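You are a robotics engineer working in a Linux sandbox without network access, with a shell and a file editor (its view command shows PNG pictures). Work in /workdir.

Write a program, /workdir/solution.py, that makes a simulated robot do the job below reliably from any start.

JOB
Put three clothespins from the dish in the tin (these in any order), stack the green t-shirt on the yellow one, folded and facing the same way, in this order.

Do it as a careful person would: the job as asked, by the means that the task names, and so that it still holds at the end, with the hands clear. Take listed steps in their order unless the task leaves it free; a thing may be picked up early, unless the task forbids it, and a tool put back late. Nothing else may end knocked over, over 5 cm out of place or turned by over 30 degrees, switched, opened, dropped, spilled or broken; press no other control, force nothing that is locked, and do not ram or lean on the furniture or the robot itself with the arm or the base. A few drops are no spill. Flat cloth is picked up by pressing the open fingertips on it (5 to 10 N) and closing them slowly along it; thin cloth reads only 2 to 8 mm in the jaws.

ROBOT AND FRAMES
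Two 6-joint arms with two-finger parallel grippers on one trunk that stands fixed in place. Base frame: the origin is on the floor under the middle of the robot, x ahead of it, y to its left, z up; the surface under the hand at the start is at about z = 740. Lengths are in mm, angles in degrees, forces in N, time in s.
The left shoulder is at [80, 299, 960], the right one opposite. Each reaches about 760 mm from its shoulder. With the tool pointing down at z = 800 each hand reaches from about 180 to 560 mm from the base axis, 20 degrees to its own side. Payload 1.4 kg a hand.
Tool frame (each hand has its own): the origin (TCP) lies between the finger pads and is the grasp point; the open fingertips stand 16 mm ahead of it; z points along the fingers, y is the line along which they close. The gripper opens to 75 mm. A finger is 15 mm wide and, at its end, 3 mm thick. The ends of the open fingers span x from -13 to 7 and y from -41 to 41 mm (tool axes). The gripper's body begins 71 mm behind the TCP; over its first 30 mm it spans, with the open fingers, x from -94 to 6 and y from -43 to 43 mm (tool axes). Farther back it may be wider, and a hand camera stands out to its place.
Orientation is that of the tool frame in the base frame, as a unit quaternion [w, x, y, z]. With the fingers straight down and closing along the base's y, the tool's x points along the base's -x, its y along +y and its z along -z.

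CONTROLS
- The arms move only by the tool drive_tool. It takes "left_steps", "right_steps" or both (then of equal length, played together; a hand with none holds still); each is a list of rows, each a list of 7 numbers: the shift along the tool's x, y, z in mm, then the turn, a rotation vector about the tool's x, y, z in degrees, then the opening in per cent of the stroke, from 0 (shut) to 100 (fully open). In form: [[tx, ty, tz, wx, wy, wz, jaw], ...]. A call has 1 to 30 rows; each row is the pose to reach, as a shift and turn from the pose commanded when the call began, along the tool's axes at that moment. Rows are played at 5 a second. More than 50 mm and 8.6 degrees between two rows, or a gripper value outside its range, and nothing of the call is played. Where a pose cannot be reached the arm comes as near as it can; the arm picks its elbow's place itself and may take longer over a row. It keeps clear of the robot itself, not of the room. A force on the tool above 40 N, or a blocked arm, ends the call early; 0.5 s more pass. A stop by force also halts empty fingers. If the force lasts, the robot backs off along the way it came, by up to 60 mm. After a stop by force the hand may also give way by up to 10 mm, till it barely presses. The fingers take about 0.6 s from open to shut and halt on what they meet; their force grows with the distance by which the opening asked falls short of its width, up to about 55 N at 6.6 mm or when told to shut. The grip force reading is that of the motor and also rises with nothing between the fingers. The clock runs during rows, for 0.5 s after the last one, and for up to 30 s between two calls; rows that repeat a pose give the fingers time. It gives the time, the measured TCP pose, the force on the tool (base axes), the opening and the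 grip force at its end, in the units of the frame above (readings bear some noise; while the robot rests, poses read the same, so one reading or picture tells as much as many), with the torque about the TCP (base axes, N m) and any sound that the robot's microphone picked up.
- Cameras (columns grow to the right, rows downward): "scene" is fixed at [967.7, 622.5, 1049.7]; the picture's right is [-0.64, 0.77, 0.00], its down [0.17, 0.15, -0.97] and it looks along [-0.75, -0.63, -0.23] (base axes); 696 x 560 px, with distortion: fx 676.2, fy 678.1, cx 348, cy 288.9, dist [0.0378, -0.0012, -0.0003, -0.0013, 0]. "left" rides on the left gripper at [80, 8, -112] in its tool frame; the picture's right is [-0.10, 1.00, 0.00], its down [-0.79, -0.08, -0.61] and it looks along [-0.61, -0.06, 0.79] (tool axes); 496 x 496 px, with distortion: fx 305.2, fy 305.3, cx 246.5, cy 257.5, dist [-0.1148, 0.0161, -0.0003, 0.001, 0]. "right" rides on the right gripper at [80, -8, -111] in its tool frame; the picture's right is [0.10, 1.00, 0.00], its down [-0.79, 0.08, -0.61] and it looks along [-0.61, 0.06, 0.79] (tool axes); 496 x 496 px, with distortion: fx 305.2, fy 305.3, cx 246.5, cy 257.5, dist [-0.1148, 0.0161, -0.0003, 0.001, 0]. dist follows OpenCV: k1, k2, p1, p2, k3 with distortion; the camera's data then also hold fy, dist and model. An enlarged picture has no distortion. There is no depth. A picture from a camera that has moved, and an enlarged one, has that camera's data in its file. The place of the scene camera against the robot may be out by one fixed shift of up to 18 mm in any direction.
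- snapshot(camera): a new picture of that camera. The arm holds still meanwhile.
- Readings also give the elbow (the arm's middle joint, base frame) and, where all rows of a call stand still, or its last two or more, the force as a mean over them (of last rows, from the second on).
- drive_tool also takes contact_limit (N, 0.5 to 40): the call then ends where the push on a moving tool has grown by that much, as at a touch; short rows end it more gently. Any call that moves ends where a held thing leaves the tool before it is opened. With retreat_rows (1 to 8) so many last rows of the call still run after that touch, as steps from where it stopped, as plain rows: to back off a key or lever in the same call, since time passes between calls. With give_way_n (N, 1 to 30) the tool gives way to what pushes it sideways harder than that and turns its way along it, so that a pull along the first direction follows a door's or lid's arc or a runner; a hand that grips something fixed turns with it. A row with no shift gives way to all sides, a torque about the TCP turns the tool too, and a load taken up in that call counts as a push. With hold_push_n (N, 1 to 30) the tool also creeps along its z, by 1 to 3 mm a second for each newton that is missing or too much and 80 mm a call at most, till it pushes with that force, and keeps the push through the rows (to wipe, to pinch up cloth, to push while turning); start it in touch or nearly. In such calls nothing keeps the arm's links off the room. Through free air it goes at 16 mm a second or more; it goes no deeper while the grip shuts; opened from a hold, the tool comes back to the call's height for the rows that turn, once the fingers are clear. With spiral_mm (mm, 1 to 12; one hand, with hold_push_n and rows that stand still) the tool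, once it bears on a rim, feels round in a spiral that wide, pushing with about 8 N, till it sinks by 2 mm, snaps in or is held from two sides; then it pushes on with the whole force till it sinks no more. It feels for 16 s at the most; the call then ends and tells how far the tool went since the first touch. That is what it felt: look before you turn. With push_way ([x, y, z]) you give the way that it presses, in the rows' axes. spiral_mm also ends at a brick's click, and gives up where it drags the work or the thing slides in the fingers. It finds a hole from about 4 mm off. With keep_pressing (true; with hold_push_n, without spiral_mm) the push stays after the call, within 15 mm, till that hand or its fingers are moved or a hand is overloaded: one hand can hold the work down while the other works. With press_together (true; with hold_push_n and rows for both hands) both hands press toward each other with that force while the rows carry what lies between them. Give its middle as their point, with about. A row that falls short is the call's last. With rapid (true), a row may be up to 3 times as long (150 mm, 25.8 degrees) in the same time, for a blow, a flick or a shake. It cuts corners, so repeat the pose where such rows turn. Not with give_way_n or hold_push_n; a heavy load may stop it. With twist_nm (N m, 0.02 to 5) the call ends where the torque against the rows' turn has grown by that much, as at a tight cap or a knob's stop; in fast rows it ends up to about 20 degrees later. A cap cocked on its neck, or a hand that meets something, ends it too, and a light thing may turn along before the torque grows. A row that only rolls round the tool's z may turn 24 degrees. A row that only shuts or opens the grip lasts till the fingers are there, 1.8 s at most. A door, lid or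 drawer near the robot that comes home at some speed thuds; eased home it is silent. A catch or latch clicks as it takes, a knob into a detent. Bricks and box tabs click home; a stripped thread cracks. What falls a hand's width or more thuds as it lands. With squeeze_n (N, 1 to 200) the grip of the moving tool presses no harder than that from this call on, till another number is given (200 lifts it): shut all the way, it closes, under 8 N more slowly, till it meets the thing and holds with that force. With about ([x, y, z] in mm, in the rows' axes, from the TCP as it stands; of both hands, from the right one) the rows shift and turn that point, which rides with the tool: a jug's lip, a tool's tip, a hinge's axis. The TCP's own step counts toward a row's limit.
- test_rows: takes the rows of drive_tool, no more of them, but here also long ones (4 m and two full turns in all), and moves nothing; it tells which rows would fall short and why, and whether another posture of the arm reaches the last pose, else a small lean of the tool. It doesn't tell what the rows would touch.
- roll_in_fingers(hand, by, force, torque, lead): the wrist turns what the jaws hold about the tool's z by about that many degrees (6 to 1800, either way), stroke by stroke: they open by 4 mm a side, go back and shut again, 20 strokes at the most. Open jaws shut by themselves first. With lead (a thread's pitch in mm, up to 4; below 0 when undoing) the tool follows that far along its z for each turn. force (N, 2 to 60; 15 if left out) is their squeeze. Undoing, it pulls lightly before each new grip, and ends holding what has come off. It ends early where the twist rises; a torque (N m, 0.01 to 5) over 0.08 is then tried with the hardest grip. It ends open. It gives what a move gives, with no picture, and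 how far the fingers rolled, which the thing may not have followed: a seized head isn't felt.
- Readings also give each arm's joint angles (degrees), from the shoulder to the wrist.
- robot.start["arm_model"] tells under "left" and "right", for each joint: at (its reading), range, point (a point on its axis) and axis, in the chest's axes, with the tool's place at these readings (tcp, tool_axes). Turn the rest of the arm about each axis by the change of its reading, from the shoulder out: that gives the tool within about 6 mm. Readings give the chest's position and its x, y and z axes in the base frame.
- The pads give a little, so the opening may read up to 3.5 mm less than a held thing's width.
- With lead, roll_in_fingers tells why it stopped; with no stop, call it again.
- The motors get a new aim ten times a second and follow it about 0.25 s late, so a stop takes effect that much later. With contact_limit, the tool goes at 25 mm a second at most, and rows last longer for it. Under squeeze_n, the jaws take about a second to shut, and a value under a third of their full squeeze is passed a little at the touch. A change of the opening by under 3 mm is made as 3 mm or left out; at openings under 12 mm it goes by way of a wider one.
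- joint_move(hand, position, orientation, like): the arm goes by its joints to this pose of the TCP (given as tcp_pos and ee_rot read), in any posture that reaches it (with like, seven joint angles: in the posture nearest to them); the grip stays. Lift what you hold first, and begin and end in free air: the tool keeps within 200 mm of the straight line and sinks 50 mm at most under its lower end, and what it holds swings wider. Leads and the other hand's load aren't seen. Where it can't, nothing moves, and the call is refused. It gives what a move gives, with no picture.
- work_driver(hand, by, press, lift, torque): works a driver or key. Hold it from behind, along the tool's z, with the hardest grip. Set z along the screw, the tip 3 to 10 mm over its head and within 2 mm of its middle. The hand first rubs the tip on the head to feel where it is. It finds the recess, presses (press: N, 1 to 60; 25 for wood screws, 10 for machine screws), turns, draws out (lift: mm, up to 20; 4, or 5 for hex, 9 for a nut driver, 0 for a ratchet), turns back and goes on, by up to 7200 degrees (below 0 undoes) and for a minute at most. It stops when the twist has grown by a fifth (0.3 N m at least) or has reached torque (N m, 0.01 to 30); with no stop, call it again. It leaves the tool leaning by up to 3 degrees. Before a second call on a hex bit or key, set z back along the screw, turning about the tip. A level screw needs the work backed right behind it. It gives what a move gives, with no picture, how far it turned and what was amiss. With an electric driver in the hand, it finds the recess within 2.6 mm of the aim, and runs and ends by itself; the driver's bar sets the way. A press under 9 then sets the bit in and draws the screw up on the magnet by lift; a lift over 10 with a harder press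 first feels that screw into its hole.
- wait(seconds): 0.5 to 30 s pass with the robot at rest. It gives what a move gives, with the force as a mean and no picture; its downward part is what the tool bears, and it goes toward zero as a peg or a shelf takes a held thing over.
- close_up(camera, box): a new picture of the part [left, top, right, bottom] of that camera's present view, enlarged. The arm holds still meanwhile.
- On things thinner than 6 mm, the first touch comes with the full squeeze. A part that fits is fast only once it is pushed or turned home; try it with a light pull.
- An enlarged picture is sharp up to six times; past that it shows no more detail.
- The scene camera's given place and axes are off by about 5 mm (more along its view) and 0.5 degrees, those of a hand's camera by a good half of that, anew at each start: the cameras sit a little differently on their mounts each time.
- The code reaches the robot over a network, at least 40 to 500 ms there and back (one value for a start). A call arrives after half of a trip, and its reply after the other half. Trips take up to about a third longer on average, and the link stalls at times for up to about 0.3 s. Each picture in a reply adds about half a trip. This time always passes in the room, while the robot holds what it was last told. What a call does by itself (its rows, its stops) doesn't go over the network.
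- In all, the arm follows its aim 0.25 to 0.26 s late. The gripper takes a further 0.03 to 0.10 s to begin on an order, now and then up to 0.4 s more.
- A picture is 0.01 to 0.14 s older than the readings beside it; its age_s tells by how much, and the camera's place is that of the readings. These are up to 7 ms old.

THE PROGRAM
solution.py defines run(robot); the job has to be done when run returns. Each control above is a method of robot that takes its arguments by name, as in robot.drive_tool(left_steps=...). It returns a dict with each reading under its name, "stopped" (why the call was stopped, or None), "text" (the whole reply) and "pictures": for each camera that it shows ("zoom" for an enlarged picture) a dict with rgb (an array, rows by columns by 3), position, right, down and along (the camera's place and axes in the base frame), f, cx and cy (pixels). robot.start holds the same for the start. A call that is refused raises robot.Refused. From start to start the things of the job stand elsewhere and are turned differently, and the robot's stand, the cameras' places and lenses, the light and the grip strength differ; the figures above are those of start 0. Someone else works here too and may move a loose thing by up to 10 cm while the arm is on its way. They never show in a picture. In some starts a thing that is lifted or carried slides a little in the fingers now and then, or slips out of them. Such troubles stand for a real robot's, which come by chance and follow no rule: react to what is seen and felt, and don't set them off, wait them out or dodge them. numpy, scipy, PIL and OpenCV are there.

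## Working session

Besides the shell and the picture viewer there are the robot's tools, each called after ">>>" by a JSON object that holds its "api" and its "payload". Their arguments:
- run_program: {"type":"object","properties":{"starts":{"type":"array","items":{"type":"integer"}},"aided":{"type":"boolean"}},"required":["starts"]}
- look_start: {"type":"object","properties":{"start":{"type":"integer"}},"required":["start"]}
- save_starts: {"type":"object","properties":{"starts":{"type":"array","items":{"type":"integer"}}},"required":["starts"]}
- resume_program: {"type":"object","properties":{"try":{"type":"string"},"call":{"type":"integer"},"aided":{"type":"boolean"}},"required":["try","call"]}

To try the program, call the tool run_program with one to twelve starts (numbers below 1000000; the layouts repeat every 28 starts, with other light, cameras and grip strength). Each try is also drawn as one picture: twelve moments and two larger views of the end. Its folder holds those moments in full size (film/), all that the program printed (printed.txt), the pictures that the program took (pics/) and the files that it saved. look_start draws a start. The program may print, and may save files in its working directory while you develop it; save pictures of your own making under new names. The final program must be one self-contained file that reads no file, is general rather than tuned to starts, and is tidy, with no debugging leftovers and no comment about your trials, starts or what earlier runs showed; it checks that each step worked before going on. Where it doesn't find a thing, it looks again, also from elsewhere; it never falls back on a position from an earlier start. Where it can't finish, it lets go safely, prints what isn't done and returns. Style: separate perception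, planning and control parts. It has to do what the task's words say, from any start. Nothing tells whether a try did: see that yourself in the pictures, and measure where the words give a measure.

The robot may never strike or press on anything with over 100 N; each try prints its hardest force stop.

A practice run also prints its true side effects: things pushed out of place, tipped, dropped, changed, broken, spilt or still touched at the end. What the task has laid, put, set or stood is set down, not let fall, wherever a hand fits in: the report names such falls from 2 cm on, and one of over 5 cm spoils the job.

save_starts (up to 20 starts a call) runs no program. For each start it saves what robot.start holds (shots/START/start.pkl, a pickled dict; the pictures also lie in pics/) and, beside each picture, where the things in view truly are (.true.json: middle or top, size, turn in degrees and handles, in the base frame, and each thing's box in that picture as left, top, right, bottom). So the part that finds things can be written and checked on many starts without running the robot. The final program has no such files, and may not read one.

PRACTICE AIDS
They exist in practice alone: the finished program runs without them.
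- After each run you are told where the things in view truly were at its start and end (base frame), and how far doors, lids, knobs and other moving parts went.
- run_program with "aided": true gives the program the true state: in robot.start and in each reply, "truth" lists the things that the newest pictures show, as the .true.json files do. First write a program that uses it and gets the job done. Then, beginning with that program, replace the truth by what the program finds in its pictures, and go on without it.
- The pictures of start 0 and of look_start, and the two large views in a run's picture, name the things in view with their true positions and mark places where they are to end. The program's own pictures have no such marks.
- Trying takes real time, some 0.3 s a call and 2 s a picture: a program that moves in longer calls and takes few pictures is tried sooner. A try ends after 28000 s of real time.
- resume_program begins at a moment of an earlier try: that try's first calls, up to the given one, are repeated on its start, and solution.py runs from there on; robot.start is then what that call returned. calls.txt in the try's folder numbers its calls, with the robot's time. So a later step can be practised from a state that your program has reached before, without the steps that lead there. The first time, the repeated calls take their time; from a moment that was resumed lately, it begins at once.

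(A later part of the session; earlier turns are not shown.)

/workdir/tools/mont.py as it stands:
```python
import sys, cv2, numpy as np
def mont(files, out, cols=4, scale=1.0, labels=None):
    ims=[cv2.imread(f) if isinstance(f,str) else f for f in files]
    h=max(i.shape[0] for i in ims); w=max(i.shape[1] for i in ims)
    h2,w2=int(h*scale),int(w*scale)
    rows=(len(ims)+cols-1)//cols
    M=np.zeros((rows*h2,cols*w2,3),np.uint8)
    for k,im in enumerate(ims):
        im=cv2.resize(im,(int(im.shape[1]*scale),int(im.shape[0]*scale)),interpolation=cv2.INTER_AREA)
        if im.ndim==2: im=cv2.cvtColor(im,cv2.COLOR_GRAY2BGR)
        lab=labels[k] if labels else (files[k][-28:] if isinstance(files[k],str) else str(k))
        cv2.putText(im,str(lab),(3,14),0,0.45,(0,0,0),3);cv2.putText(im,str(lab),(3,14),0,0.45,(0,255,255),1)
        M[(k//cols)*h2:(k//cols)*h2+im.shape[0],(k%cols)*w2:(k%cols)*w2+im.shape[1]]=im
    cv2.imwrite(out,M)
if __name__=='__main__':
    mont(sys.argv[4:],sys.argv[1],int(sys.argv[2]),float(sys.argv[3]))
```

View /workdir/v/a.jpg

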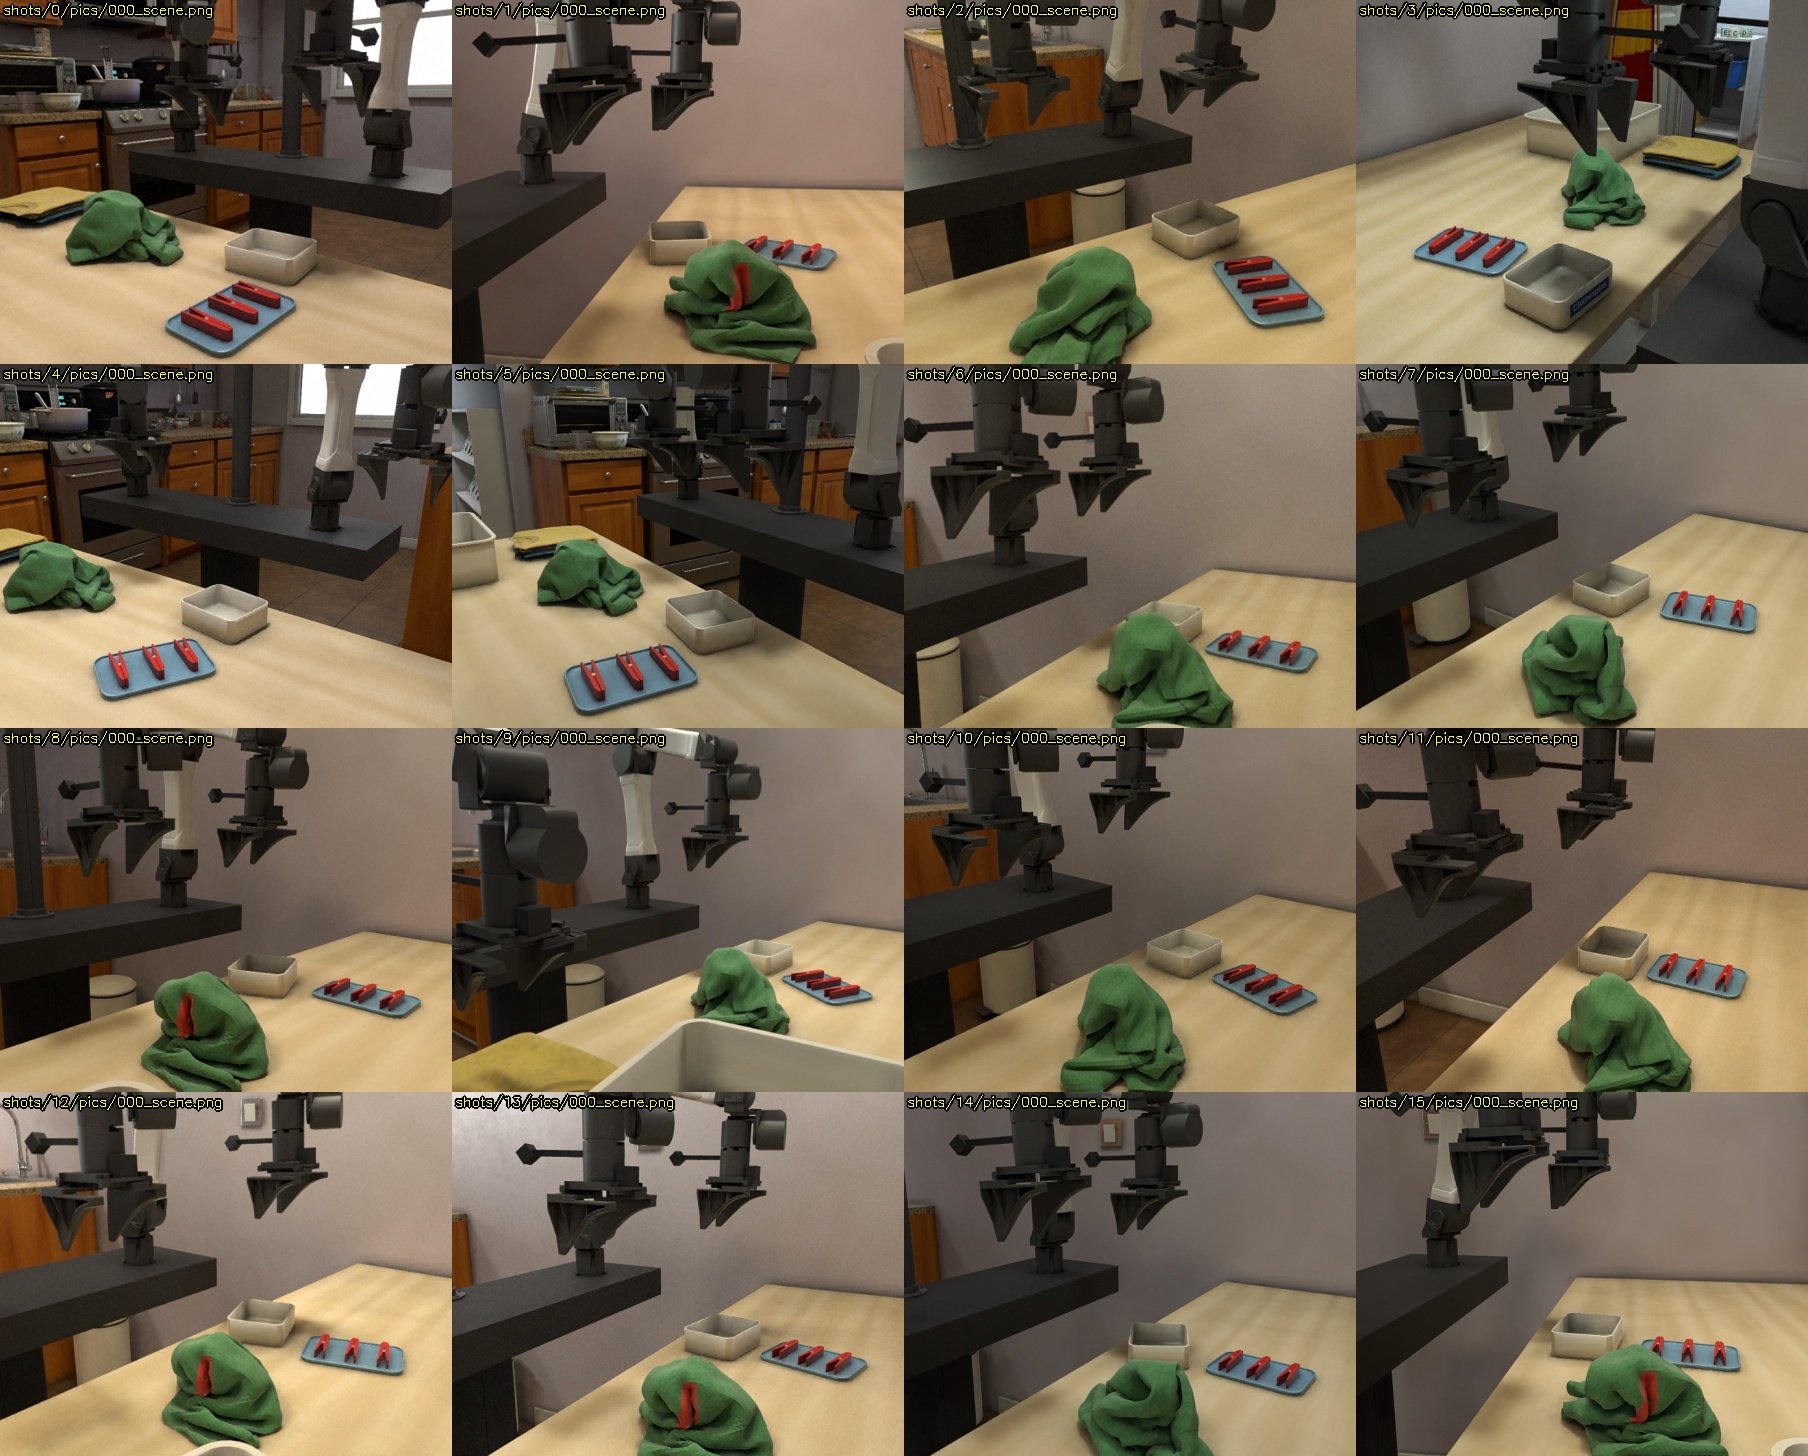

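```bash
cd /workdir; python3 tools/mont.py v/a.jpg 4 0.9 $(for i in 1 2 4 6 9 12 15 17 22 23 26 27; do echo shots/$i/pics/000_right.png; done)
python3 - <<'EOF'
import json,pickle
seen=set()
for s in range(28):
    for c in ['scene','left','right']:
        for t in json.load(open(f'shots/{s}/pics/000_{c}.true.json'))['things']:
            if t['name'] not in seen or (s in(1,2) and 'shirt' in t['name'] and c=='right'):
                seen.add(t['name']); print(s,t)
EOF
```

```text
0 {'name': 'clothespin', 'centre': [500.0, 284.0, 752.0], 'size': [78.0, 18.0, 16.0], 'yaw': -91.0, 'tilt': 0, 'foot_top_z': [744.0, 760.0], 'box': [357, 431, 432, 476]}
0 {'name': 'wash tin', 'top': [382.0, 228.0, 744.0], 'size': [124.0, 104.0], 'yaw': -84.0}
0 {'name': 'green t-shirt', 'centre': [490.0, -33.0, 775.0], 'corners': [[489.0, -127.0, 747.0], [594.0, -43.0, 747.0], [484.0, 86.0, 751.0], [384.0, -5.0, 742.0]], 'top_z': 857.0, 'own_corners': [[483.0, -77.0, 741.0], [463.0, -27.0, 742.0], [481.0, 82.0, 741.0], [548.0, -73.0, 741.0]], 'lies_open': 0.18, 'neck': [491.0, -4.0, 796.0], 'box': [100, 292, 283, 407]}
0 {'name': 'tin', 'centre': [382.0, 228.0, 762.0], 'size': [130.0, 110.0, 45.0], 'yaw': -84.0, 'tilt': 0, 'foot_top_z': [740.0, 785.0], 'box': [346, 351, 488, 438]}
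0 {'name': 'dish', 'centre': [552.0, 283.0, 744.0], 'size': [110.0, 170.0, 8.0], 'yaw': -91.0, 'tilt': 0, 'foot_top_z': [740.0, 748.0], 'box': [254, 434, 456, 549]}
1 {'name': 'folded yellow t-shirt', 'centre': [429.0, -352.0, 771.0], 'size': [189.0, 229.0, 21.0], 'yaw': -85.0, 'tilt': 0, 'foot_top_z': [761.0, 782.0]}
1 {'name': 'folded blue t-shirt', 'centre': [430.0, -346.0, 750.0], 'size': [189.0, 229.0, 21.0], 'yaw': -88.0, 'tilt': 0, 'foot_top_z': [738.0, 762.0]}
1 {'name': 'green t-shirt', 'centre': [487.0, -29.0, 772.0], 'corners': [[558.0, -129.0, 744.0], [588.0, -81.0, 744.0], [439.0, 88.0, 748.0], [389.0, 15.0, 742.0]], 'top_z': 851.0, 'own_corners': [[566.0, -25.0, 741.0], [494.0, -34.0, 741.0], [438.0, 69.0, 741.0], [542.0, -106.0, 741.0]], 'lies_open': 0.21, 'neck': [403.0, -7.0, 745.0], 'box': [166, 205, 304, 323]}
1 {'name': 'folded yellow t-shirt', 'centre': [429.0, -352.0, 771.0], 'size': [189.0, 229.0, 21.0], 'yaw': -85.0, 'tilt': 0, 'foot_top_z': [761.0, 782.0], 'box': [-30, 127, 69, 277]}
1 {'name': 'folded blue t-shirt', 'centre': [430.0, -346.0, 750.0], 'size': [189.0, 229.0, 21.0], 'yaw': -88.0, 'tilt': 0, 'foot_top_z': [738.0, 762.0], 'box': [-31, 114, 76, 262]}
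2 {'name': 'green t-shirt', 'centre': [493.0, -11.0, 772.0], 'corners': [[541.0, -128.0, 748.0], [591.0, -55.0, 742.0], [422.0, 88.0, 744.0], [392.0, 40.0, 744.0]], 'top_z': 851.0, 'own_corners': [[414.0, -16.0, 741.0], [486.0, -7.0, 741.0], [542.0, -109.0, 741.0], [438.0, 66.0, 741.0]], 'lies_open': 0.2, 'neck': [577.0, -33.0, 745.0], 'box': [159, 217, 306, 345]}
2 {'name': 'folded yellow t-shirt', 'centre': [442.0, -362.0, 771.0], 'size': [189.0, 229.0, 21.0], 'yaw': -90.0, 'tilt': 0, 'foot_top_z': [761.0, 782.0], 'box': [-30, 143, 57, 290]}
2 {'name': 'folded blue t-shirt', 'centre': [441.0, -359.0, 750.0], 'size': [189.0, 229.0, 21.0], 'yaw': -92.0, 'tilt': 0, 'foot_top_z': [738.0, 762.0], 'box': [-30, 130, 65, 277]}
9 {'name': 'washing basket', 'centre': [728.0, -280.0, 790.0], 'size': [330.0, 260.0, 100.0], 'yaw': -80.0, 'tilt': 0, 'foot_top_z': [740.0, 840.0], 'box': [185, 447, 708, 581]}
```

View /workdir/v/a.jpg

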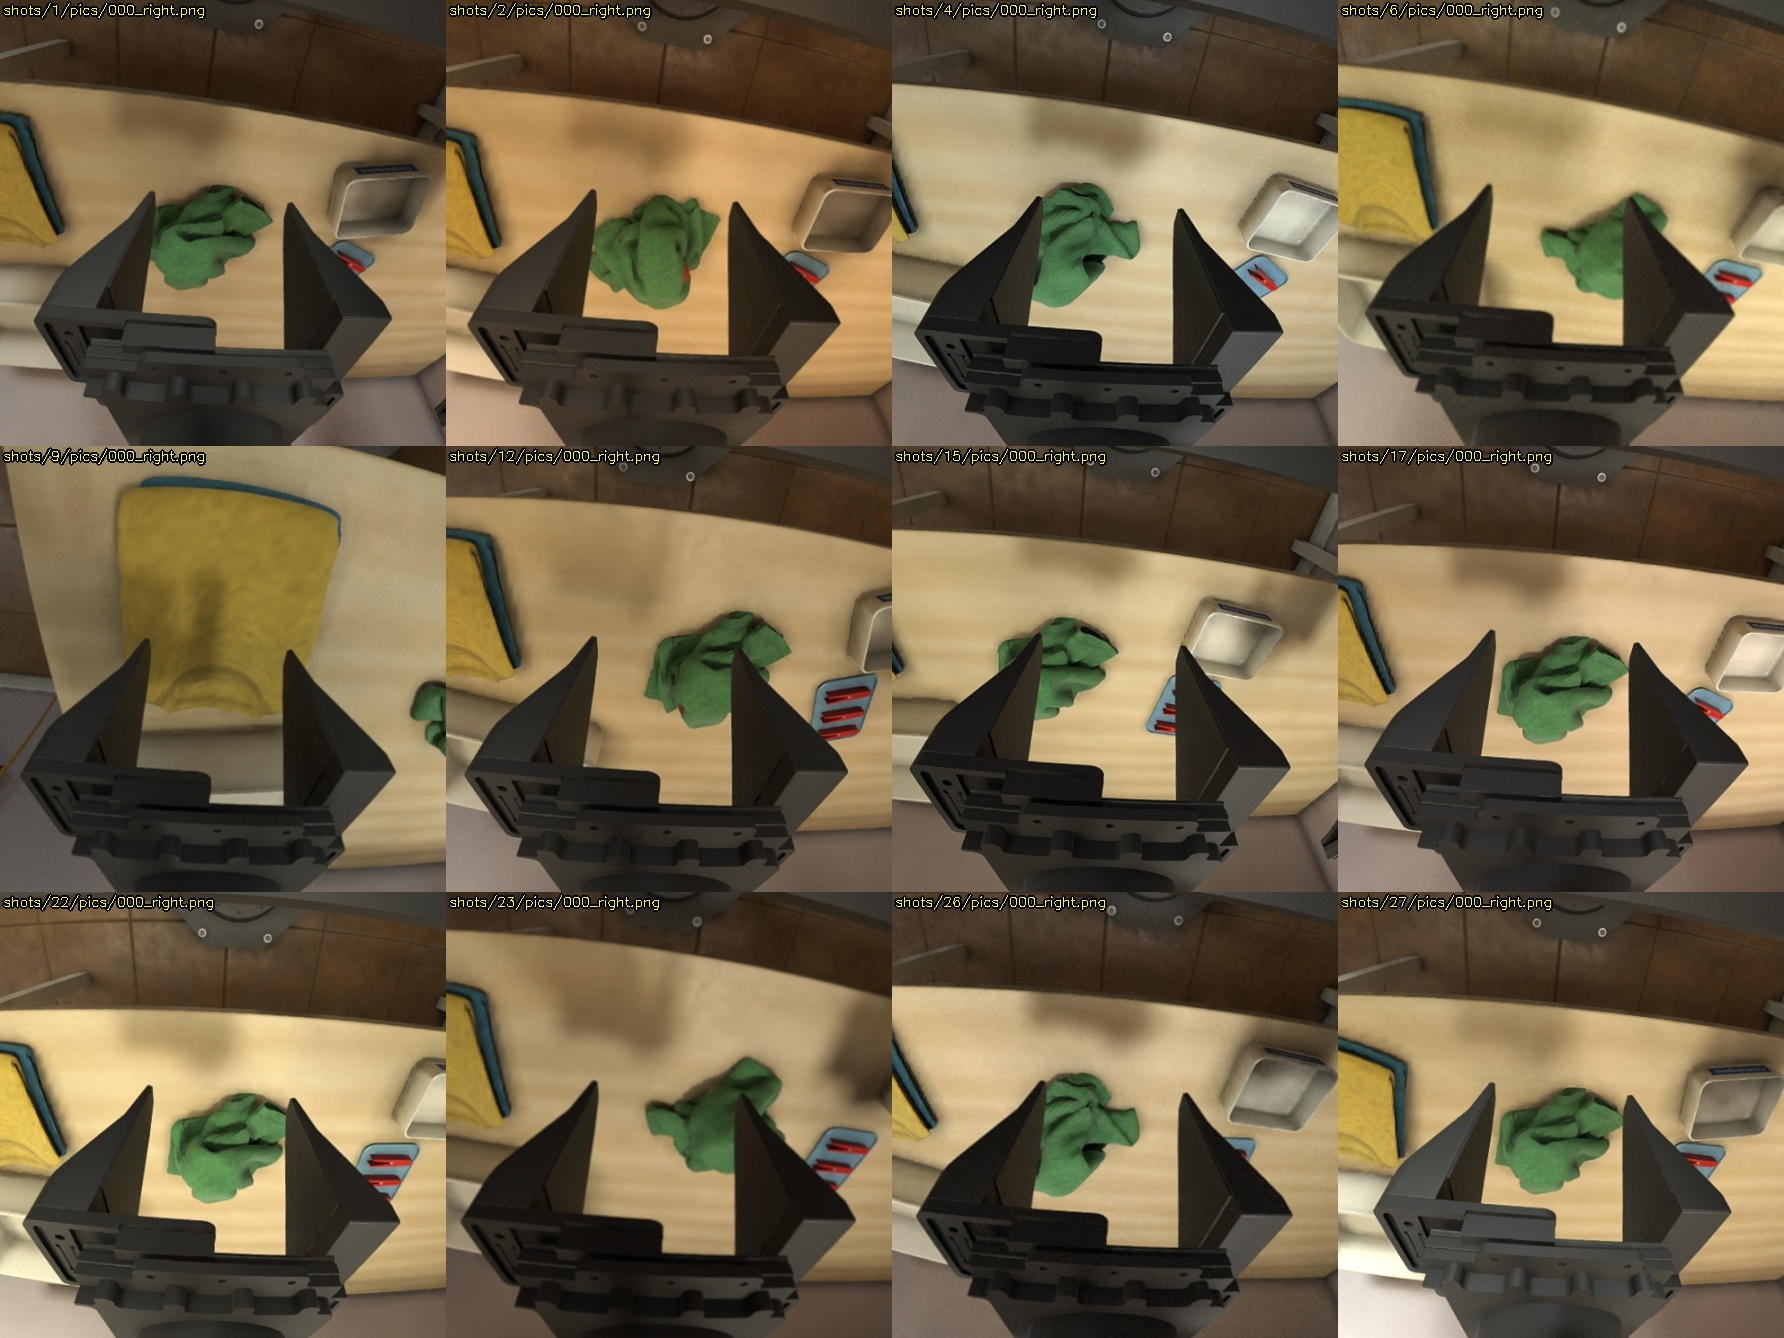

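```bash
cd /workdir; which gcc g++ cc clang tcc rustc go as ld; python3 -m pip list 2>/dev/null; python3 -c "
import pkgutil; print(sorted(m.name for m in pkgutil.iter_modules() if 'site-packages' in str(m.module_finder)))"; lscpu | head -20; df -h /workdir /tmp
cat > tools/kin.py <<'EOF'
import numpy as np, pickle
from scipy.spatial.transform import Rotation as Rot
def fk(model,q):
    R=np.eye(3); t=np.zeros(3); pts=[];axs=[]
    for i in range(7):
        a=np.array(model['axis'][i],float); p=np.array(model['point'][i],float)
        pts.append(R@p+t); axs.append(R@a)
        if np.linalg.norm(a)<.5: continue
        Ri=Rot.from_rotvec(a/np.linalg.norm(a)*np.radians(q[i]-model['at'][i])).as_matrix()
        t=R@(p-Ri@p)+t; R=R@Ri
    return R@np.array(model['tcp'])+t+[0,0,960], R@np.array(model['tool_axes']).T, np.array(pts)+[0,0,960], np.array(axs)
if __name__=='__main__':
    np.set_printoptions(precision=3,suppress=True)
    for s in (0,9,4):
        d=pickle.load(open(f'shots/{s}/start.pkl','rb'))
        for h in('left','right'):
            m=d['arm_model'][h]
            p,R,pts,axs=fk(m,[0,0,0,90,0,90,0]); print(s,h,p,R.T.ravel());
            if s==0: print(np.c_[pts,axs])
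EOF
python3 tools/kin.py
```

```text
['OpenGL', 'PIL', 'absl', 'etils', 'fsspec', 'glfw', 'importlib_resources', 'mujoco', 'numpy', 'scipy', 'typing_extensions', 'zipp']
Filesystem      Size  Used Avail Use% Mounted on
/dev/vda        252G  1.5G   80G   2% /
/dev/vda        252G  1.5G   80G   2% /
0 left [ 565.344  300.037 1240.016] [-0.  0. -1. -0.  1.  0.  1.  0. -0.]
[[  60.     300.     919.1      0.       0.      -1.   ]
 [  80.02   300.019  960.      -0.       1.       0.   ]
 [  80.02   300.019  960.       0.       0.       0.   ]
 [  80.037  299.962 1224.017   -0.       1.       0.   ]
 [ 325.013  299.982 1284.022   -0.       1.       0.   ]
 [ 399.003  299.986 1323.47     0.      -0.       1.   ]
 [ 434.314  299.989 1284.032   -1.      -0.       0.   ]]
0 right [ 565.23  -300.011 1239.988] [-0.  0. -1. -0.  1.  0.  1.  0. -0.]
[[  60.    -300.     919.1      0.       0.       1.   ]
 [  79.981 -299.936  960.      -0.       1.       0.   ]
 [  79.981 -299.936  960.       0.       0.       0.   ]
 [  80.012 -300.014 1224.044   -0.       1.       0.   ]
 [ 324.986 -299.978 1283.951   -0.       1.      -0.   ]
 [ 398.911 -299.981 1323.531   -0.      -0.      -1.   ]
 [ 434.287 -299.994 1283.956    1.       0.      -0.   ]]
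9 left [ 565.17  300.03 1240.03] [ 0. -0. -1.  0.  1. -0.  1. -0.  0.]
9 right [ 565.277 -299.974 1239.962] [-0. -0. -1. -0.  1. -0.  1.  0. -0.]
4 left [ 565.197  300.057 1239.934] [-0.  0. -1.  0.  1. -0.  1. -0. -0.]
4 right [ 565.263 -299.954 1239.967] [ 0. -0. -1. -0.  1. -0.  1.  0.  0.]which: no gcc in (/usr/local/sbin:/usr/local/bin:/usr/sbin:/usr/bin:/sbin:/bin)
which: no g++ in (/usr/local/sbin:/usr/local/bin:/usr/sbin:/usr/bin:/sbin:/bin)
which: no cc in (/usr/local/sbin:/usr/local/bin:/usr/sbin:/usr/bin:/sbin:/bin)
which: no clang in (/usr/local/sbin:/usr/local/bin:/usr/sbin:/usr/bin:/sbin:/bin)
which: no tcc in (/usr/local/sbin:/usr/local/bin:/usr/sbin:/usr/bin:/sbin:/bin)
which: no rustc in (/usr/local/sbin:/usr/local/bin:/usr/sbin:/usr/bin:/sbin:/bin)
which: no go in (/usr/local/sbin:/usr/local/bin:/usr/sbin:/usr/bin:/sbin:/bin)
which: no as in (/usr/local/sbin:/usr/local/bin:/usr/sbin:/usr/bin:/sbin:/bin)
which: no ld in (/usr/local/sbin:/usr/local/bin:/usr/sbin:/usr/bin:/sbin:/bin)
bash: lscpu: command not found
```

```bash
cd /workdir; mkdir -p src exp; cat > src/lib0.py <<'EOF'
import time, pickle
import numpy as np, cv2
from scipy.spatial.transform import Rotation as Rot
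np.set_printoptions(precision=1,suppress=True,linewidth=160)
HANDS=('left','right'); SIDE={'left':1,'right':-1}
def rot(axis,deg): return Rot.from_euler(axis,deg,degrees=True).as_matrix()
DOWN=np.diag([-1.,1,-1])
def tool(heading=0,tilt=0,roll=0):
    """fingers lean by tilt toward heading; roll about own z"""
    return rot('z',heading)@rot('y',-tilt)@DOWN@rot('z',roll)
def bearing(h,p): return np.degrees(np.arctan2(p[1]-300*SIDE[h],p[0]-60))
def ik(h,p,R):
    s=SIDE[h]; W=p-166.3*R[:,2]-44*R[:,0]
    a=np.arctan2(W[1]-300*s,W[0]-60); Q=rot('z',-np.degrees(a))@R
    z=Q[:,2]; yaw=np.arcsin(np.clip(z[1],-1,1)); pitch=np.arctan2(-z[2],z[0])
    r=np.hypot(W[0]-60,W[1]-300*s)-20-74*np.cos(pitch); hh=W[2]-960+74*np.sin(pitch)
    L1,L2=264.,np.hypot(245,60); d=np.hypot(r,hh)
    c=(d*d-L1*L1-L2*L2)/(2*L1*L2)
    if abs(c)>1: return None,d
    e=np.arccos(c); q2=np.arctan2(r,hh)-np.arctan2(L2*np.sin(e),L1+L2*np.cos(e)); q4=e+np.arctan2(60,245)
    q5=pitch-q2-(q4-np.pi/2)
    M=(rot('y',np.degrees(pitch))@rot('z',np.degrees(yaw))).T@Q
    roll=np.arctan2(M[2,1],M[1,1])
    return np.degrees([-s*a,q2,0,q4,q5,np.pi/2+s*yaw,-s*roll]),d
class Bot:
    def __init__(s,robot):
        s.r=robot; s.last=robot.start; s.cmd={h:s.meas(h) for h in HANDS}; s.jaw={h:min(100,s.last[h+'_grip_width']/.75) for h in HANDS}; s.log=[]
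    def meas(s,h):
        q=s.last[h+'_ee_rot']; return np.array(s.last[h+'_tcp_pos'],float),Rot.from_quat([q[1],q[2],q[3],q[0]]).as_matrix()
    def note(s,tag,rep):
        if 'left_tcp_pos' in rep: s.last=rep
        s.log.append((tag,{k:v for k,v in rep.items() if k!='pictures'},{c:{k:v for k,v in p.items() if k!='rgb'} for c,p in rep.get('pictures',{}).items()},{h:s.cmd[h] for h in HANDS}))
    def show(s,tag,hands=HANDS):
        for h in hands:
            p,R=s.meas(h); e=Rot.from_matrix(R@s.cmd[h][1].T).as_rotvec(degrees=True)
            print(f"{tag} t={s.last['time_s']} real={time.time()%10000:.0f} {h} p{p} err{p-s.cmd[h][0]} rot{e} F{s.last[h+'_wrist_force']} w{s.last[h+'_grip_width']} g{s.last[h+'_gripper_force']} stop={s.last['stopped']}")
    def move(s,tag='',speed=150,turn=35,hold=0,**kw):
        goals={h:kw.pop(h) for h in HANDS if h in kw}
        n=1
        for h,g in goals.items():
            p,R=s.cmd[h]; goals[h]=g=(p if g[0] is None else np.array(g[0],float),R if g[1] is None else g[1],s.jaw[h] if len(g)<3 else g[2])
            n=max(n,int(np.ceil(np.linalg.norm(g[0]-p)/speed*5)),int(np.ceil(np.degrees(Rot.from_matrix(R.T@g[1]).magnitude())/turn*5)))
        path={}
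        for h,g in goals.items():
            p,R=s.cmd[h]; w=Rot.from_matrix(R.T@g[1]).as_rotvec()
            path[h]=[(p+(g[0]-p)*min(1,k/n),R@Rot.from_rotvec(w*min(1,k/n)).as_matrix(),g[2]) for k in range(1,n+1+hold)]
        return s.play(path,tag,**kw)
    def play(s,path,tag='',**kw):
        n=len(next(iter(path.values())))
        for i in range(0,n,30):
            args={}
            for h,P in path.items():
                p,R=s.cmd[h]
                args[h+'_steps']=[[*map(float,R.T@(a-p)),*map(float,Rot.from_matrix(R.T@b).as_rotvec(degrees=True)),float(j)] for a,b,j in P[i:i+30]]
            rep=s.r.drive_tool(**args,**kw); s.last=rep
            for h,P in path.items():
                a,b,j=P[i:i+30][-1]; s.cmd[h]=(a,b); s.jaw[h]=j
            s.note(tag,rep); s.show(tag,list(path))
            if rep['stopped']:
                print(rep['text'][:600])
                for h in path: s.cmd[h]=s.meas(h)
                break
        return rep
    def snap(s,c,tag=''):
        rep=s.r.snapshot(camera=c); s.note('snap '+tag,rep); return rep['pictures'][c]
    def zoom(s,c,box,tag=''):
        rep=s.r.close_up(camera=c,box=box); s.note('zoom '+tag,rep); return rep['pictures']['zoom']
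    def dump(s): pickle.dump(s.log,open('log.pkl','wb'))
EOF
cat > exp/e1.py <<'EOF'
def run(robot):
    b=Bot(robot); T=time.time()
    tr={t['name']:t for t in robot.start['truth']}
    g=tr['green t-shirt']; print(g)
    for h in HANDS: print(ik(h,*b.meas(h)),b.last[h+'_joint angles'])
    rep=b.move('up',left=([330,380,1150],tool(0,25)),right=([330,-150,1100],tool(0,15)))
    print(rep['text']); print(rep.keys(), rep['pictures'].keys())
    p=b.snap('right'); p=b.zoom('right',[0,0,496,496]); print({k:(v if k!='rgb' else v.shape) for k,v in p.items()})
    c=np.array(g['centre']); c[2]=g['top_z']-30; c[0]+=15
    R=tool(bearing('right',c),30); print(ik('right',c,R))
    b.move('over',right=(c+[0,0,80],R,80))
    b.move('down',right=(c,R,80),speed=80)
    b.snap('right')
    b.move('close',right=(None,None,0),hold=3)
    b.move('lift',right=([480,-30,1050],tool(30,50)))
    b.snap('scene')
    b.move('lift',right=([500,-30,1300],tool(30,90)))
    b.snap('scene'); b.snap('left')
    b.move('look',left=([330,330,1050],tool(-60,100)))
    b.snap('left');print(b.last.get('truth'))
    b.move('lay',right=([650,-30,1000],tool(25,70)))
    b.move('lay',right=([360,-30,800],tool(40,10)))
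    b.move('open',right=(None,None,100),hold=2)
    b.move('up',left=([330,380,1150],tool(0,25)),right=([330,-100,1100],tool(0,15)))
    b.snap('right'); b.snap('scene')
    b.dump(); print('real',time.time()-T)
EOF
cat src/lib0.py exp/e1.py > solution.py
```

```text
(no output)
```

>>> {"api": "run_program", "payload": {"starts": [1], "aided": true}}

```text
start 1: the program ran to its end; ended at 27 s after 20 calls; force stops 0; side effects: none; picture: runs/003_start1/film.png
truly, at the start (base frame, mm): clothespin middle [612.0, 227.0, 752.0], turned -111.0 degrees; wash tin top [368.0, 233.0, 744.0], turned -76.0 degrees; clothespin middle [563.0, 245.0, 752.0], turned -111.0 degrees; clothespin middle [515.0, 264.0, 752.0], turned -111.0 degrees; green t-shirt middle [487.0, -29.0, 772.0], its own corners (two of the hem, then the upper outer ends) [[566.0, -25.0, 741.0], [494.0, -34.0, 741.0], [438.0, 69.0, 741.0], [542.0, -106.0, 741.0]], the middle of its top edge [403.0, -7.0, 745.0], 21% lying open; tin middle [368.0, 233.0, 762.0], turned -76.0 degrees; dish middle [563.0, 245.0, 744.0], turned -111.0 degrees; folded yellow t-shirt middle [429.0, -352.0, 771.0], turned -85.0 degrees; folded blue t-shirt middle [430.0, -346.0, 750.0], turned -88.0 degrees
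truly, at the end (base frame, mm): clothespin middle [612.0, 227.0, 752.0], turned -111.0 degrees; wash tin top [368.0, 233.0, 744.0], turned -76.0 degrees; clothespin middle [563.0, 245.0, 752.0], turned -111.0 degrees; clothespin middle [515.0, 264.0, 752.0], turned -111.0 degrees; green t-shirt middle [439.0, 2.0, 760.0], its own corners (two of the hem, then the upper outer ends) [[470.0, 97.0, 742.0], [442.0, 36.0, 756.0], [393.0, 25.0, 741.0], [611.0, 17.0, 742.0]], the middle of its top edge [481.0, -58.0, 742.0], 27% lying open; tin middle [368.0, 233.0, 762.0], turned -76.0 degrees; folded yellow t-shirt middle [429.0, -352.0, 771.0], turned -85.0 degrees; folded blue t-shirt middle [430.0, -346.0, 750.0], turned -88.0 degrees; dish middle [563.0, 245.0, 744.0], turned -111.0 degrees
t[0.2 5.  0.1] F[-0.2, -0.3, 1.9] w59.8 g0.0 stop=None
down t=6.1 real=9404 right p[458.4  15.7 769.2] err[-43.6  44.7 -51.8] rot[1.  3.8 0.4] F[2.0, 1.4, 4.4] w59.8 g0.0 stop=None
close t=8.2 real=9420 right p[459.2  14.4 767.1] err[-42.8  43.4 -53.9] rot[0.5 3.8 0. ] F[-1.7, -1.6, 1.9] w4.1 g53.6 stop=None
lift t=10.4 real=9432 right p[451.8  10.5 988.9] err[-28.2  40.5 -61.1] rot[-0.1  5.6  0.2] F[3.7, 3.5, 0.9] w4.1 g54.0 stop=None
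lift t=12.9 real=9445 right p[ 494.6   10.7 1239. ] err[ -5.4  40.7 -61. ] rot[0.  6.2 0.2] F[-3.7, -3.6, -4.7] w4.1 g54.0 stop=None
look t=16.4 real=9465 left p[ 318.3  301.6 1015.6] err[-11.7 -28.4 -34.4] rot[ 5.9 16.4  6.3] F[-0.9, -0.9, -0.6] w75.1 g0.2 stop=None
[{'name': 'clothespin', 'centre': [612.0, 227.0, 752.0], 'size': [78.0, 18.0, 16.0], 'yaw': -111.0, 'tilt': 0, 'foot_top_z': [744.0, 760.0]}, {'name': 'wash tin', 'top': [368.0, 233.0, 744.0], 'size': [124.0, 104.0], 'yaw': -76.0}, {'name': 'clothespin', 'centre': [563.0, 245.0, 752.0], 'size': [78.0, 18.0, 16.0], 'yaw': -111.0, 'tilt': 0, 'foot_top_z': [744.0, 760.0]}, {'name': 'clothespin', 'centre': [515.0, 264.0, 752.0], 'size': [78.0, 18.0, 16.0], 'yaw': -111.0, 'tilt': 0, 'foot_top_z': [744.0, 760.0]}, {'name': 'green t-shirt', 'centre': [500.0, 21.0, 1099.0], 'corners': [[545.0, -54.0, 961.0], [582.0, 94.0, 1132.0], [491.0, 90.0, 1254.0], [382.0, 16.0, 1056.0]], 'top_z': 1277.0, 'own_corners': [[580.0, 95.0, 1122.0], [499.0, 88.0, 1148.0], [401.0, 22.0, 971.0], [582.0, 27.0, 945.0]], 'lies_open': 0.14, 'neck': [477.0, -22.0, 957.0]}, {'name': 'tin', 'centre': [368.0, 233.0, 762.0], 'size': [130.0, 110.0, 45.0], 'yaw': -76.0, 'tilt': 0, 'foot_top_z': [740.0, 785.0]}, {'name': 'dish', 'centre': [563.0, 245.0, 744.0], 'size': [110.0, 170.0, 8.0], 'yaw': -111.0, 'tilt': 0, 'foot_top_z': [740.0, 748.0]}]
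lay t=19.5 real=9482 right p[615.   11.6 928. ] err[-35.   41.6 -72. ] rot[0.3 5.4 0.5] F[2.8, 1.5, -0.1] w4.1 g54.2 stop=None
lay t=22.5 real=9500 right p[321.2  14.1 762.8] err[-38.8  44.1 -37.2] rot[0.6 2.8 0.2] F[-0.3, -4.8, 10.7] w4.1 g54.7 stop=None
open t=24.1 real=9507 right p[313.7  16.9 761.8] err[-46.3  46.9 -38.2] rot[1.3 4.4 0.4] F[-2.2, 0.2, 9.5] w74.5 g0.0 stop=None
up t=27.2 real=9514 left p[ 340.2  339.  1103. ] err[ 10.2 -41.  -47. ] rot[0.2 7.4 0.2] F[-2.8, 0.0, -2.7] w75.1 g0.0 stop=None
up t=27.2 real=9514 right p[ 306.3  -57.1 1033.5] err[-23.7  42.9 -66.5] rot[0.5 5.7 3.5] F[-1.6, -1.9, -2.3] w74.5 g0.0 stop=None
real 125.47853302955627
```

```bash
cd /workdir; ls -R runs/003_start1; cat runs/003_start1/printed.txt | cut -c1-600 | head -50; cat runs/003_start1/calls.txt | cut -c1-200
```

```text
runs/003_start1:
calls.txt
film
film.png
log.pkl
pics
printed.txt
solution.py

runs/003_start1/film:
00_0s.png
01_6s.png
02_6s.png
03_10s.png
04_13s.png
05_13s.png
06_19s.png
07_19s.png
08_27s.png
09_27s.png
10_27s.png
11_27s.png

runs/003_start1/pics:
000_left.json
000_left.png
000_right.json
000_right.png
000_scene.json
000_scene.png
002_right.json
002_right.png
003_zoom.json
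003_zoom.png
007_right.json
007_right.png
010_scene.json
010_scene.png
012_scene.json
012_scene.png
013_left.json
013_left.png
015_left.json
015_left.png
022_right.json
022_right.png
023_scene.json
023_scene.png
{'name': 'green t-shirt', 'centre': [487.0, -29.0, 772.0], 'corners': [[558.0, -129.0, 744.0], [588.0, -81.0, 744.0], [439.0, 88.0, 748.0], [389.0, 15.0, 742.0]], 'top_z': 851.0, 'own_corners': [[566.0, -25.0, 741.0], [494.0, -34.0, 741.0], [438.0, 69.0, 741.0], [542.0, -106.0, 741.0]], 'lies_open': 0.21, 'neck': [403.0, -7.0, 745.0]}
(array([ 7.2,  9.7,  0. , 93.5, 76.6, 89.6,  7. ]), np.float64(396.34003383472026)) [7.1, 9.7, 0.0, 93.5, 76.6, 89.6, 7.0]
(array([45.7, 20.6,  0. , 79.6, 79.7, 89.8, 45.7]), np.float64(433.35547404421635)) [45.7, 20.6, 0.0, 79.6, 79.7, 89.9, 45.7]
up t=1.7 real=9392 left p[ 331.6  347.4 1102.6] err[  1.6 -32.6 -47.4] rot[-0.   7.3  0.2] F[-2.2, -0.8, -3.0] w75.1 g0.1 stop=None
up t=1.7 real=9392 right p[ 307.5 -108.  1057.6] err[-22.5  42.  -42.4] rot[ 0.1  5.4 -0.2] F[-0.5, -0.4, -2.3] w75.1 g0.1 stop=None
time_s: 1.7
left_tcp_pos: [331.6, 347.4, 1102.6]
left_ee_rot: [0.154, -0.002, 0.988, 0.0]
left_wrist_force: [-2.2, -0.8, -3.0]
left_torque: [0.02, -0.03, 0.03]
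left_grip_width: 75.1
left_gripper_force: 0.1
left_joint angles: [-10.2, 0.8, 0.0, 74.3, 87.5, 87.0, -9.6]
left_elbow: [82.9, 303.9, 1224.0]
right_tcp_pos: [307.5, -108.0, 1057.6]
right_ee_rot: [0.084, 0.002, 0.997, 0.001]
right_wrist_force: [-0.5, -0.4, -2.3]
right_torque: [0.05, -0.04, -0.03]
right_grip_width: 75.1
right_gripper_force: 0.1
right_joint angles: [36.0, 12.6, 0.0, 71.6, 88.0, 95.4, 35.9]
right_elbow: [123.0, -254.1, 1218.1]
right hand out of reach, approached as far as the arm can: row 5 (row 5: joint 4 at its end (1 is at the shoulder); short by 13.0 mm and 1.0 degrees)
left joints allow a turn about the tool's z of: [110.0, -130.0]
right joints allow a turn about the tool's z of: [80.0, -20.0]
chest position: [0.1, -0.1, 959.9]
chest axes: [[1.0, 0.0, 0.0], [0.0, 1.0, 0.0], [0.0, 0.0, 1.0]]
dict_keys(['stopped', 'text', 'time_s', 'left_tcp_pos', 'left_ee_rot', 'left_wrist_force', 'left_torque', 'left_grip_width', 'left_gripper_force', 'left_joint angles', 'left_elbow', 'right_tcp_pos', 'right_ee_rot', 'right_wrist_force', 'right_torque', 'right_grip_width', 'right_gripper_force', 'right_joint angles', 'right_elbow', 'right hand out of reach, approached as far as the arm can', "left joints allow a turn about the tool's z of", "right joints allow a turn about the tool's z of", 'chest position', 'chest axes', 'truth', 'pictures']) dict_keys([])
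{'position': array([ 209.5, -115.8, 1154.5]), 'right': array([-0.1,  1. , -0. ]), 'down': array([0.7, 0.1, 0.7]), 'along': array([ 0.7,  0.1, -0.7]), 'f': 255.7, 'cx': 247.6, 'cy': 258.5, 'age_s': 0.024, 'rgb': (496, 496, 3)}
(array([31.5, 44.2,  0. , 82.5, 23.3, 90. ,  0. ]), np.float64(426.268967086837))
over t=4.5 real=9397 right p[461.5  13.  844.5] err[-40.5  42.  -56.5] rot[0.2 5.  0.1] F[-0.2, -0.3, 1.9] w59.8 g0.0 stop=None
down t=6.1 real=9404 right p[458.4  15.7 769.2] err[-43.6  44.7 -51.8] rot[1.  3.8 0.4] F[2.0, 1.4, 4.4] w59.8 g0.0 stop=None
close t=8.2 real=9420 right p[459.2  14.4 767.1] err[-42.8  43.4 -53.9] rot[0.5 3.8 0. ] F[-1.7, -1.6, 1.9] w4.1 g53.6 stop=None
lift t=10.4 real=9432 right p[451.8  10.5 988.9] err[-28.2  40.5 -61.1] rot[-0.1  5.6  0.2] F[3.7, 3.5, 0.9] w4.1 g54.0 stop=None
lift t=12.9 real=9445 right p[ 494.6   10.7 1239. ] err[ -5.4  40.7 -61. ] rot[0.  6.2 0.2] F[-3.7, -3.6, -4.7] w4.1 g54.0 stop=None
look t=16.4 real=9465 left p[ 318.3  301.6 1015.6] err[-11.7 -28.4 -34.4] rot[ 5.9 16.4  6.3] F[-0.9, -0.9, -0.6] w75.1 g0.2 stop=None
[{'name': 'clothespin', 'centre': [612.0, 227.0, 752.0], 'size': [78.0, 18.0, 16.0], 'yaw': -111.0, 'tilt': 0, 'foot_top_z': [744.0, 760.0]}, {'name': 'wash tin', 'top': [368.0, 233.0, 744.0], 'size': [124.0, 104.0], 'yaw': -76.0}, {'name': 'clothespin', 'centre': [563.0, 245.0, 752.0], 'size': [78.0, 18.0, 16.0], 'yaw': -111.0, 'tilt': 0, 'foot_top_z': [744.0, 760.0]}, {'name': 'clothespin', 'centre': [515.0, 264.0, 752.0], 'size': [78.0, 18.0, 16.0], 'yaw': -111.0, 'tilt': 0, 'foot_top_z': [744.0, 760.0]}, {'name': 'green t-shirt', 'centre': [500.0, 21.0, 1099.0], 'corners': [[545.0, -54.0, 
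lay t=19.5 real=9482 right p[615.   11.6 928. ] err[-35.   41.6 -72. ] rot[0.3 5.4 0.5] F[2.8, 1.5, -0.1] w4.1 g54.2 stop=None
lay t=22.5 real=9500 right p[321.2  14.1 762.8] err[-38.8  44.1 -37.2] rot[0.6 2.8 0.2] F[-0.3, -4.8, 10.7] w4.1 g54.7 stop=None
open t=24.1 real=9507 right p[313.7  16.9 761.8] err[-46.3  46.9 -38.2] rot[1.3 4.4 0.4] F[-2.2, 0.2, 9.5] w74.5 g0.0 stop=None
up t=27.2 real=9514 left p[ 340.2  339.  1103. ] err[ 10.2 -41.  -47. ] rot[0.2 7.4 0.2] F[-2.8, 0.0, -2.7] w75.1 g0.0 stop=None
up t=27.2 real=9514 right p[ 306.3  -57.1 1033.5] err[-23.7  42.9 -66.5] rot[0.5 5.7 3.5] F[-1.6, -1.9, -2.3] w74.5 g0.0 stop=None
real 125.47853302955627
1 1.7 s drive_tool
2 1.8 s snapshot
3 1.9 s close_up
4 4.5 s drive_tool
5 6.1 s drive_tool
6 6.2 s snapshot
7 8.2 s drive_tool
8 10.4 s drive_tool
9 10.5 s snapshot
10 12.9 s drive_tool
11 13.0 s snapshot
12 13.1 s snapshot
13 16.4 s drive_tool
14 16.4 s snapshot
15 19.5 s drive_tool
16 22.5 s drive_tool
17 24.1 s drive_tool
18 27.2 s drive_tool
19 27.3 s snapshot
20 27.4 s snapshot
```

View /workdir/runs/003_start1/film.png

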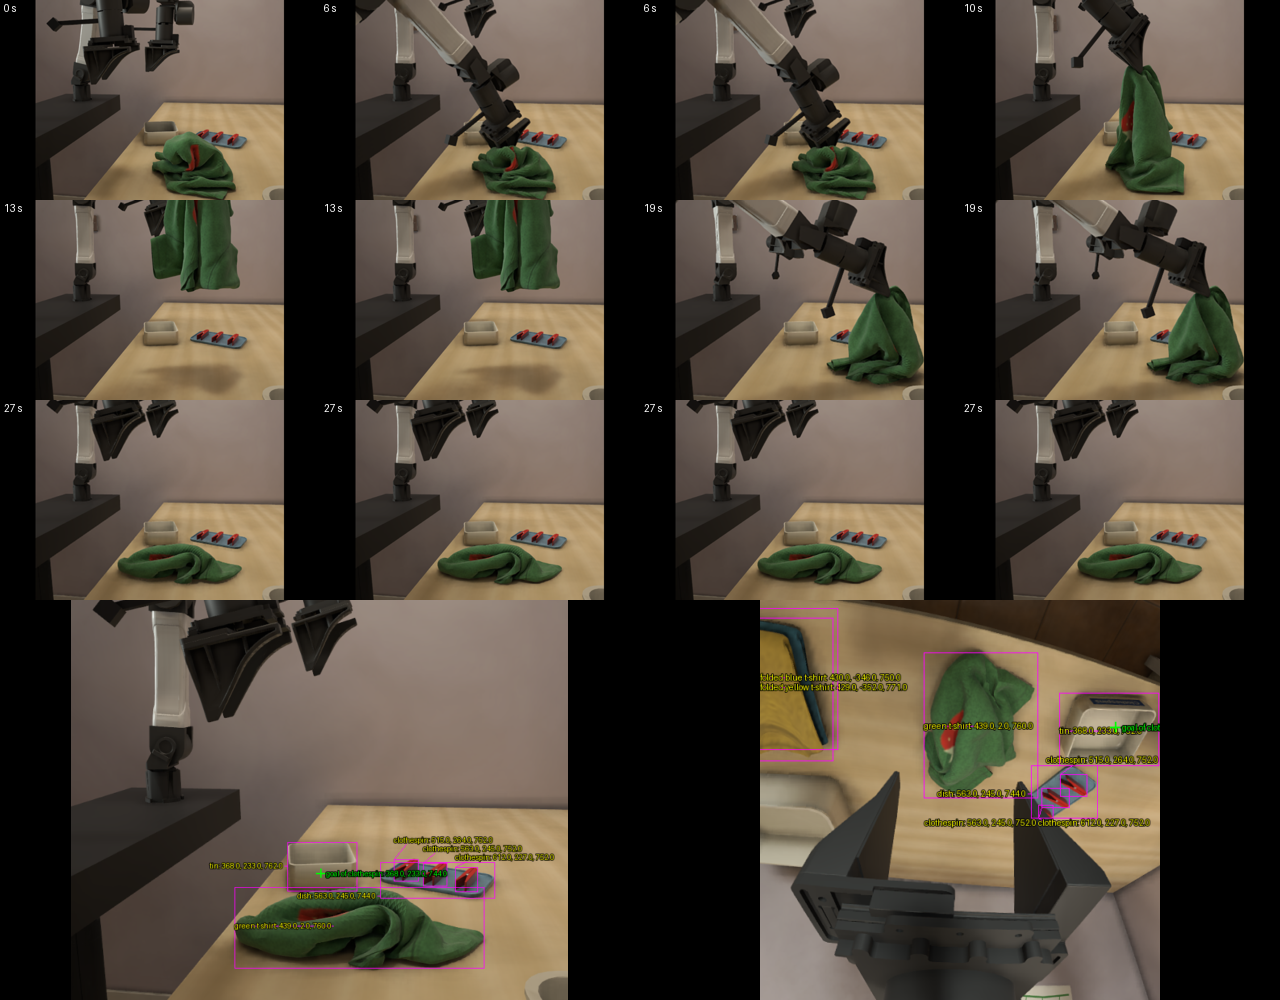

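```bash
cd /workdir; R=runs/003_start1/pics; python3 tools/mont.py v/a.jpg 3 1.0 $R/002_right.png $R/003_zoom.png $R/007_right.png $R/012_scene.png $R/015_left.png $R/022_right.png; cat $R/003_zoom.json
```

```text
{"position": [209.5, -115.8, 1154.5], "right": [-0.0927, 0.9957, -0.0117], "down": [0.6763, 0.0716, 0.7332], "along": [0.7308, 0.0601, -0.68], "f": 255.7, "cx": 247.6, "cy": 258.5, "age_s": 0.024}
```

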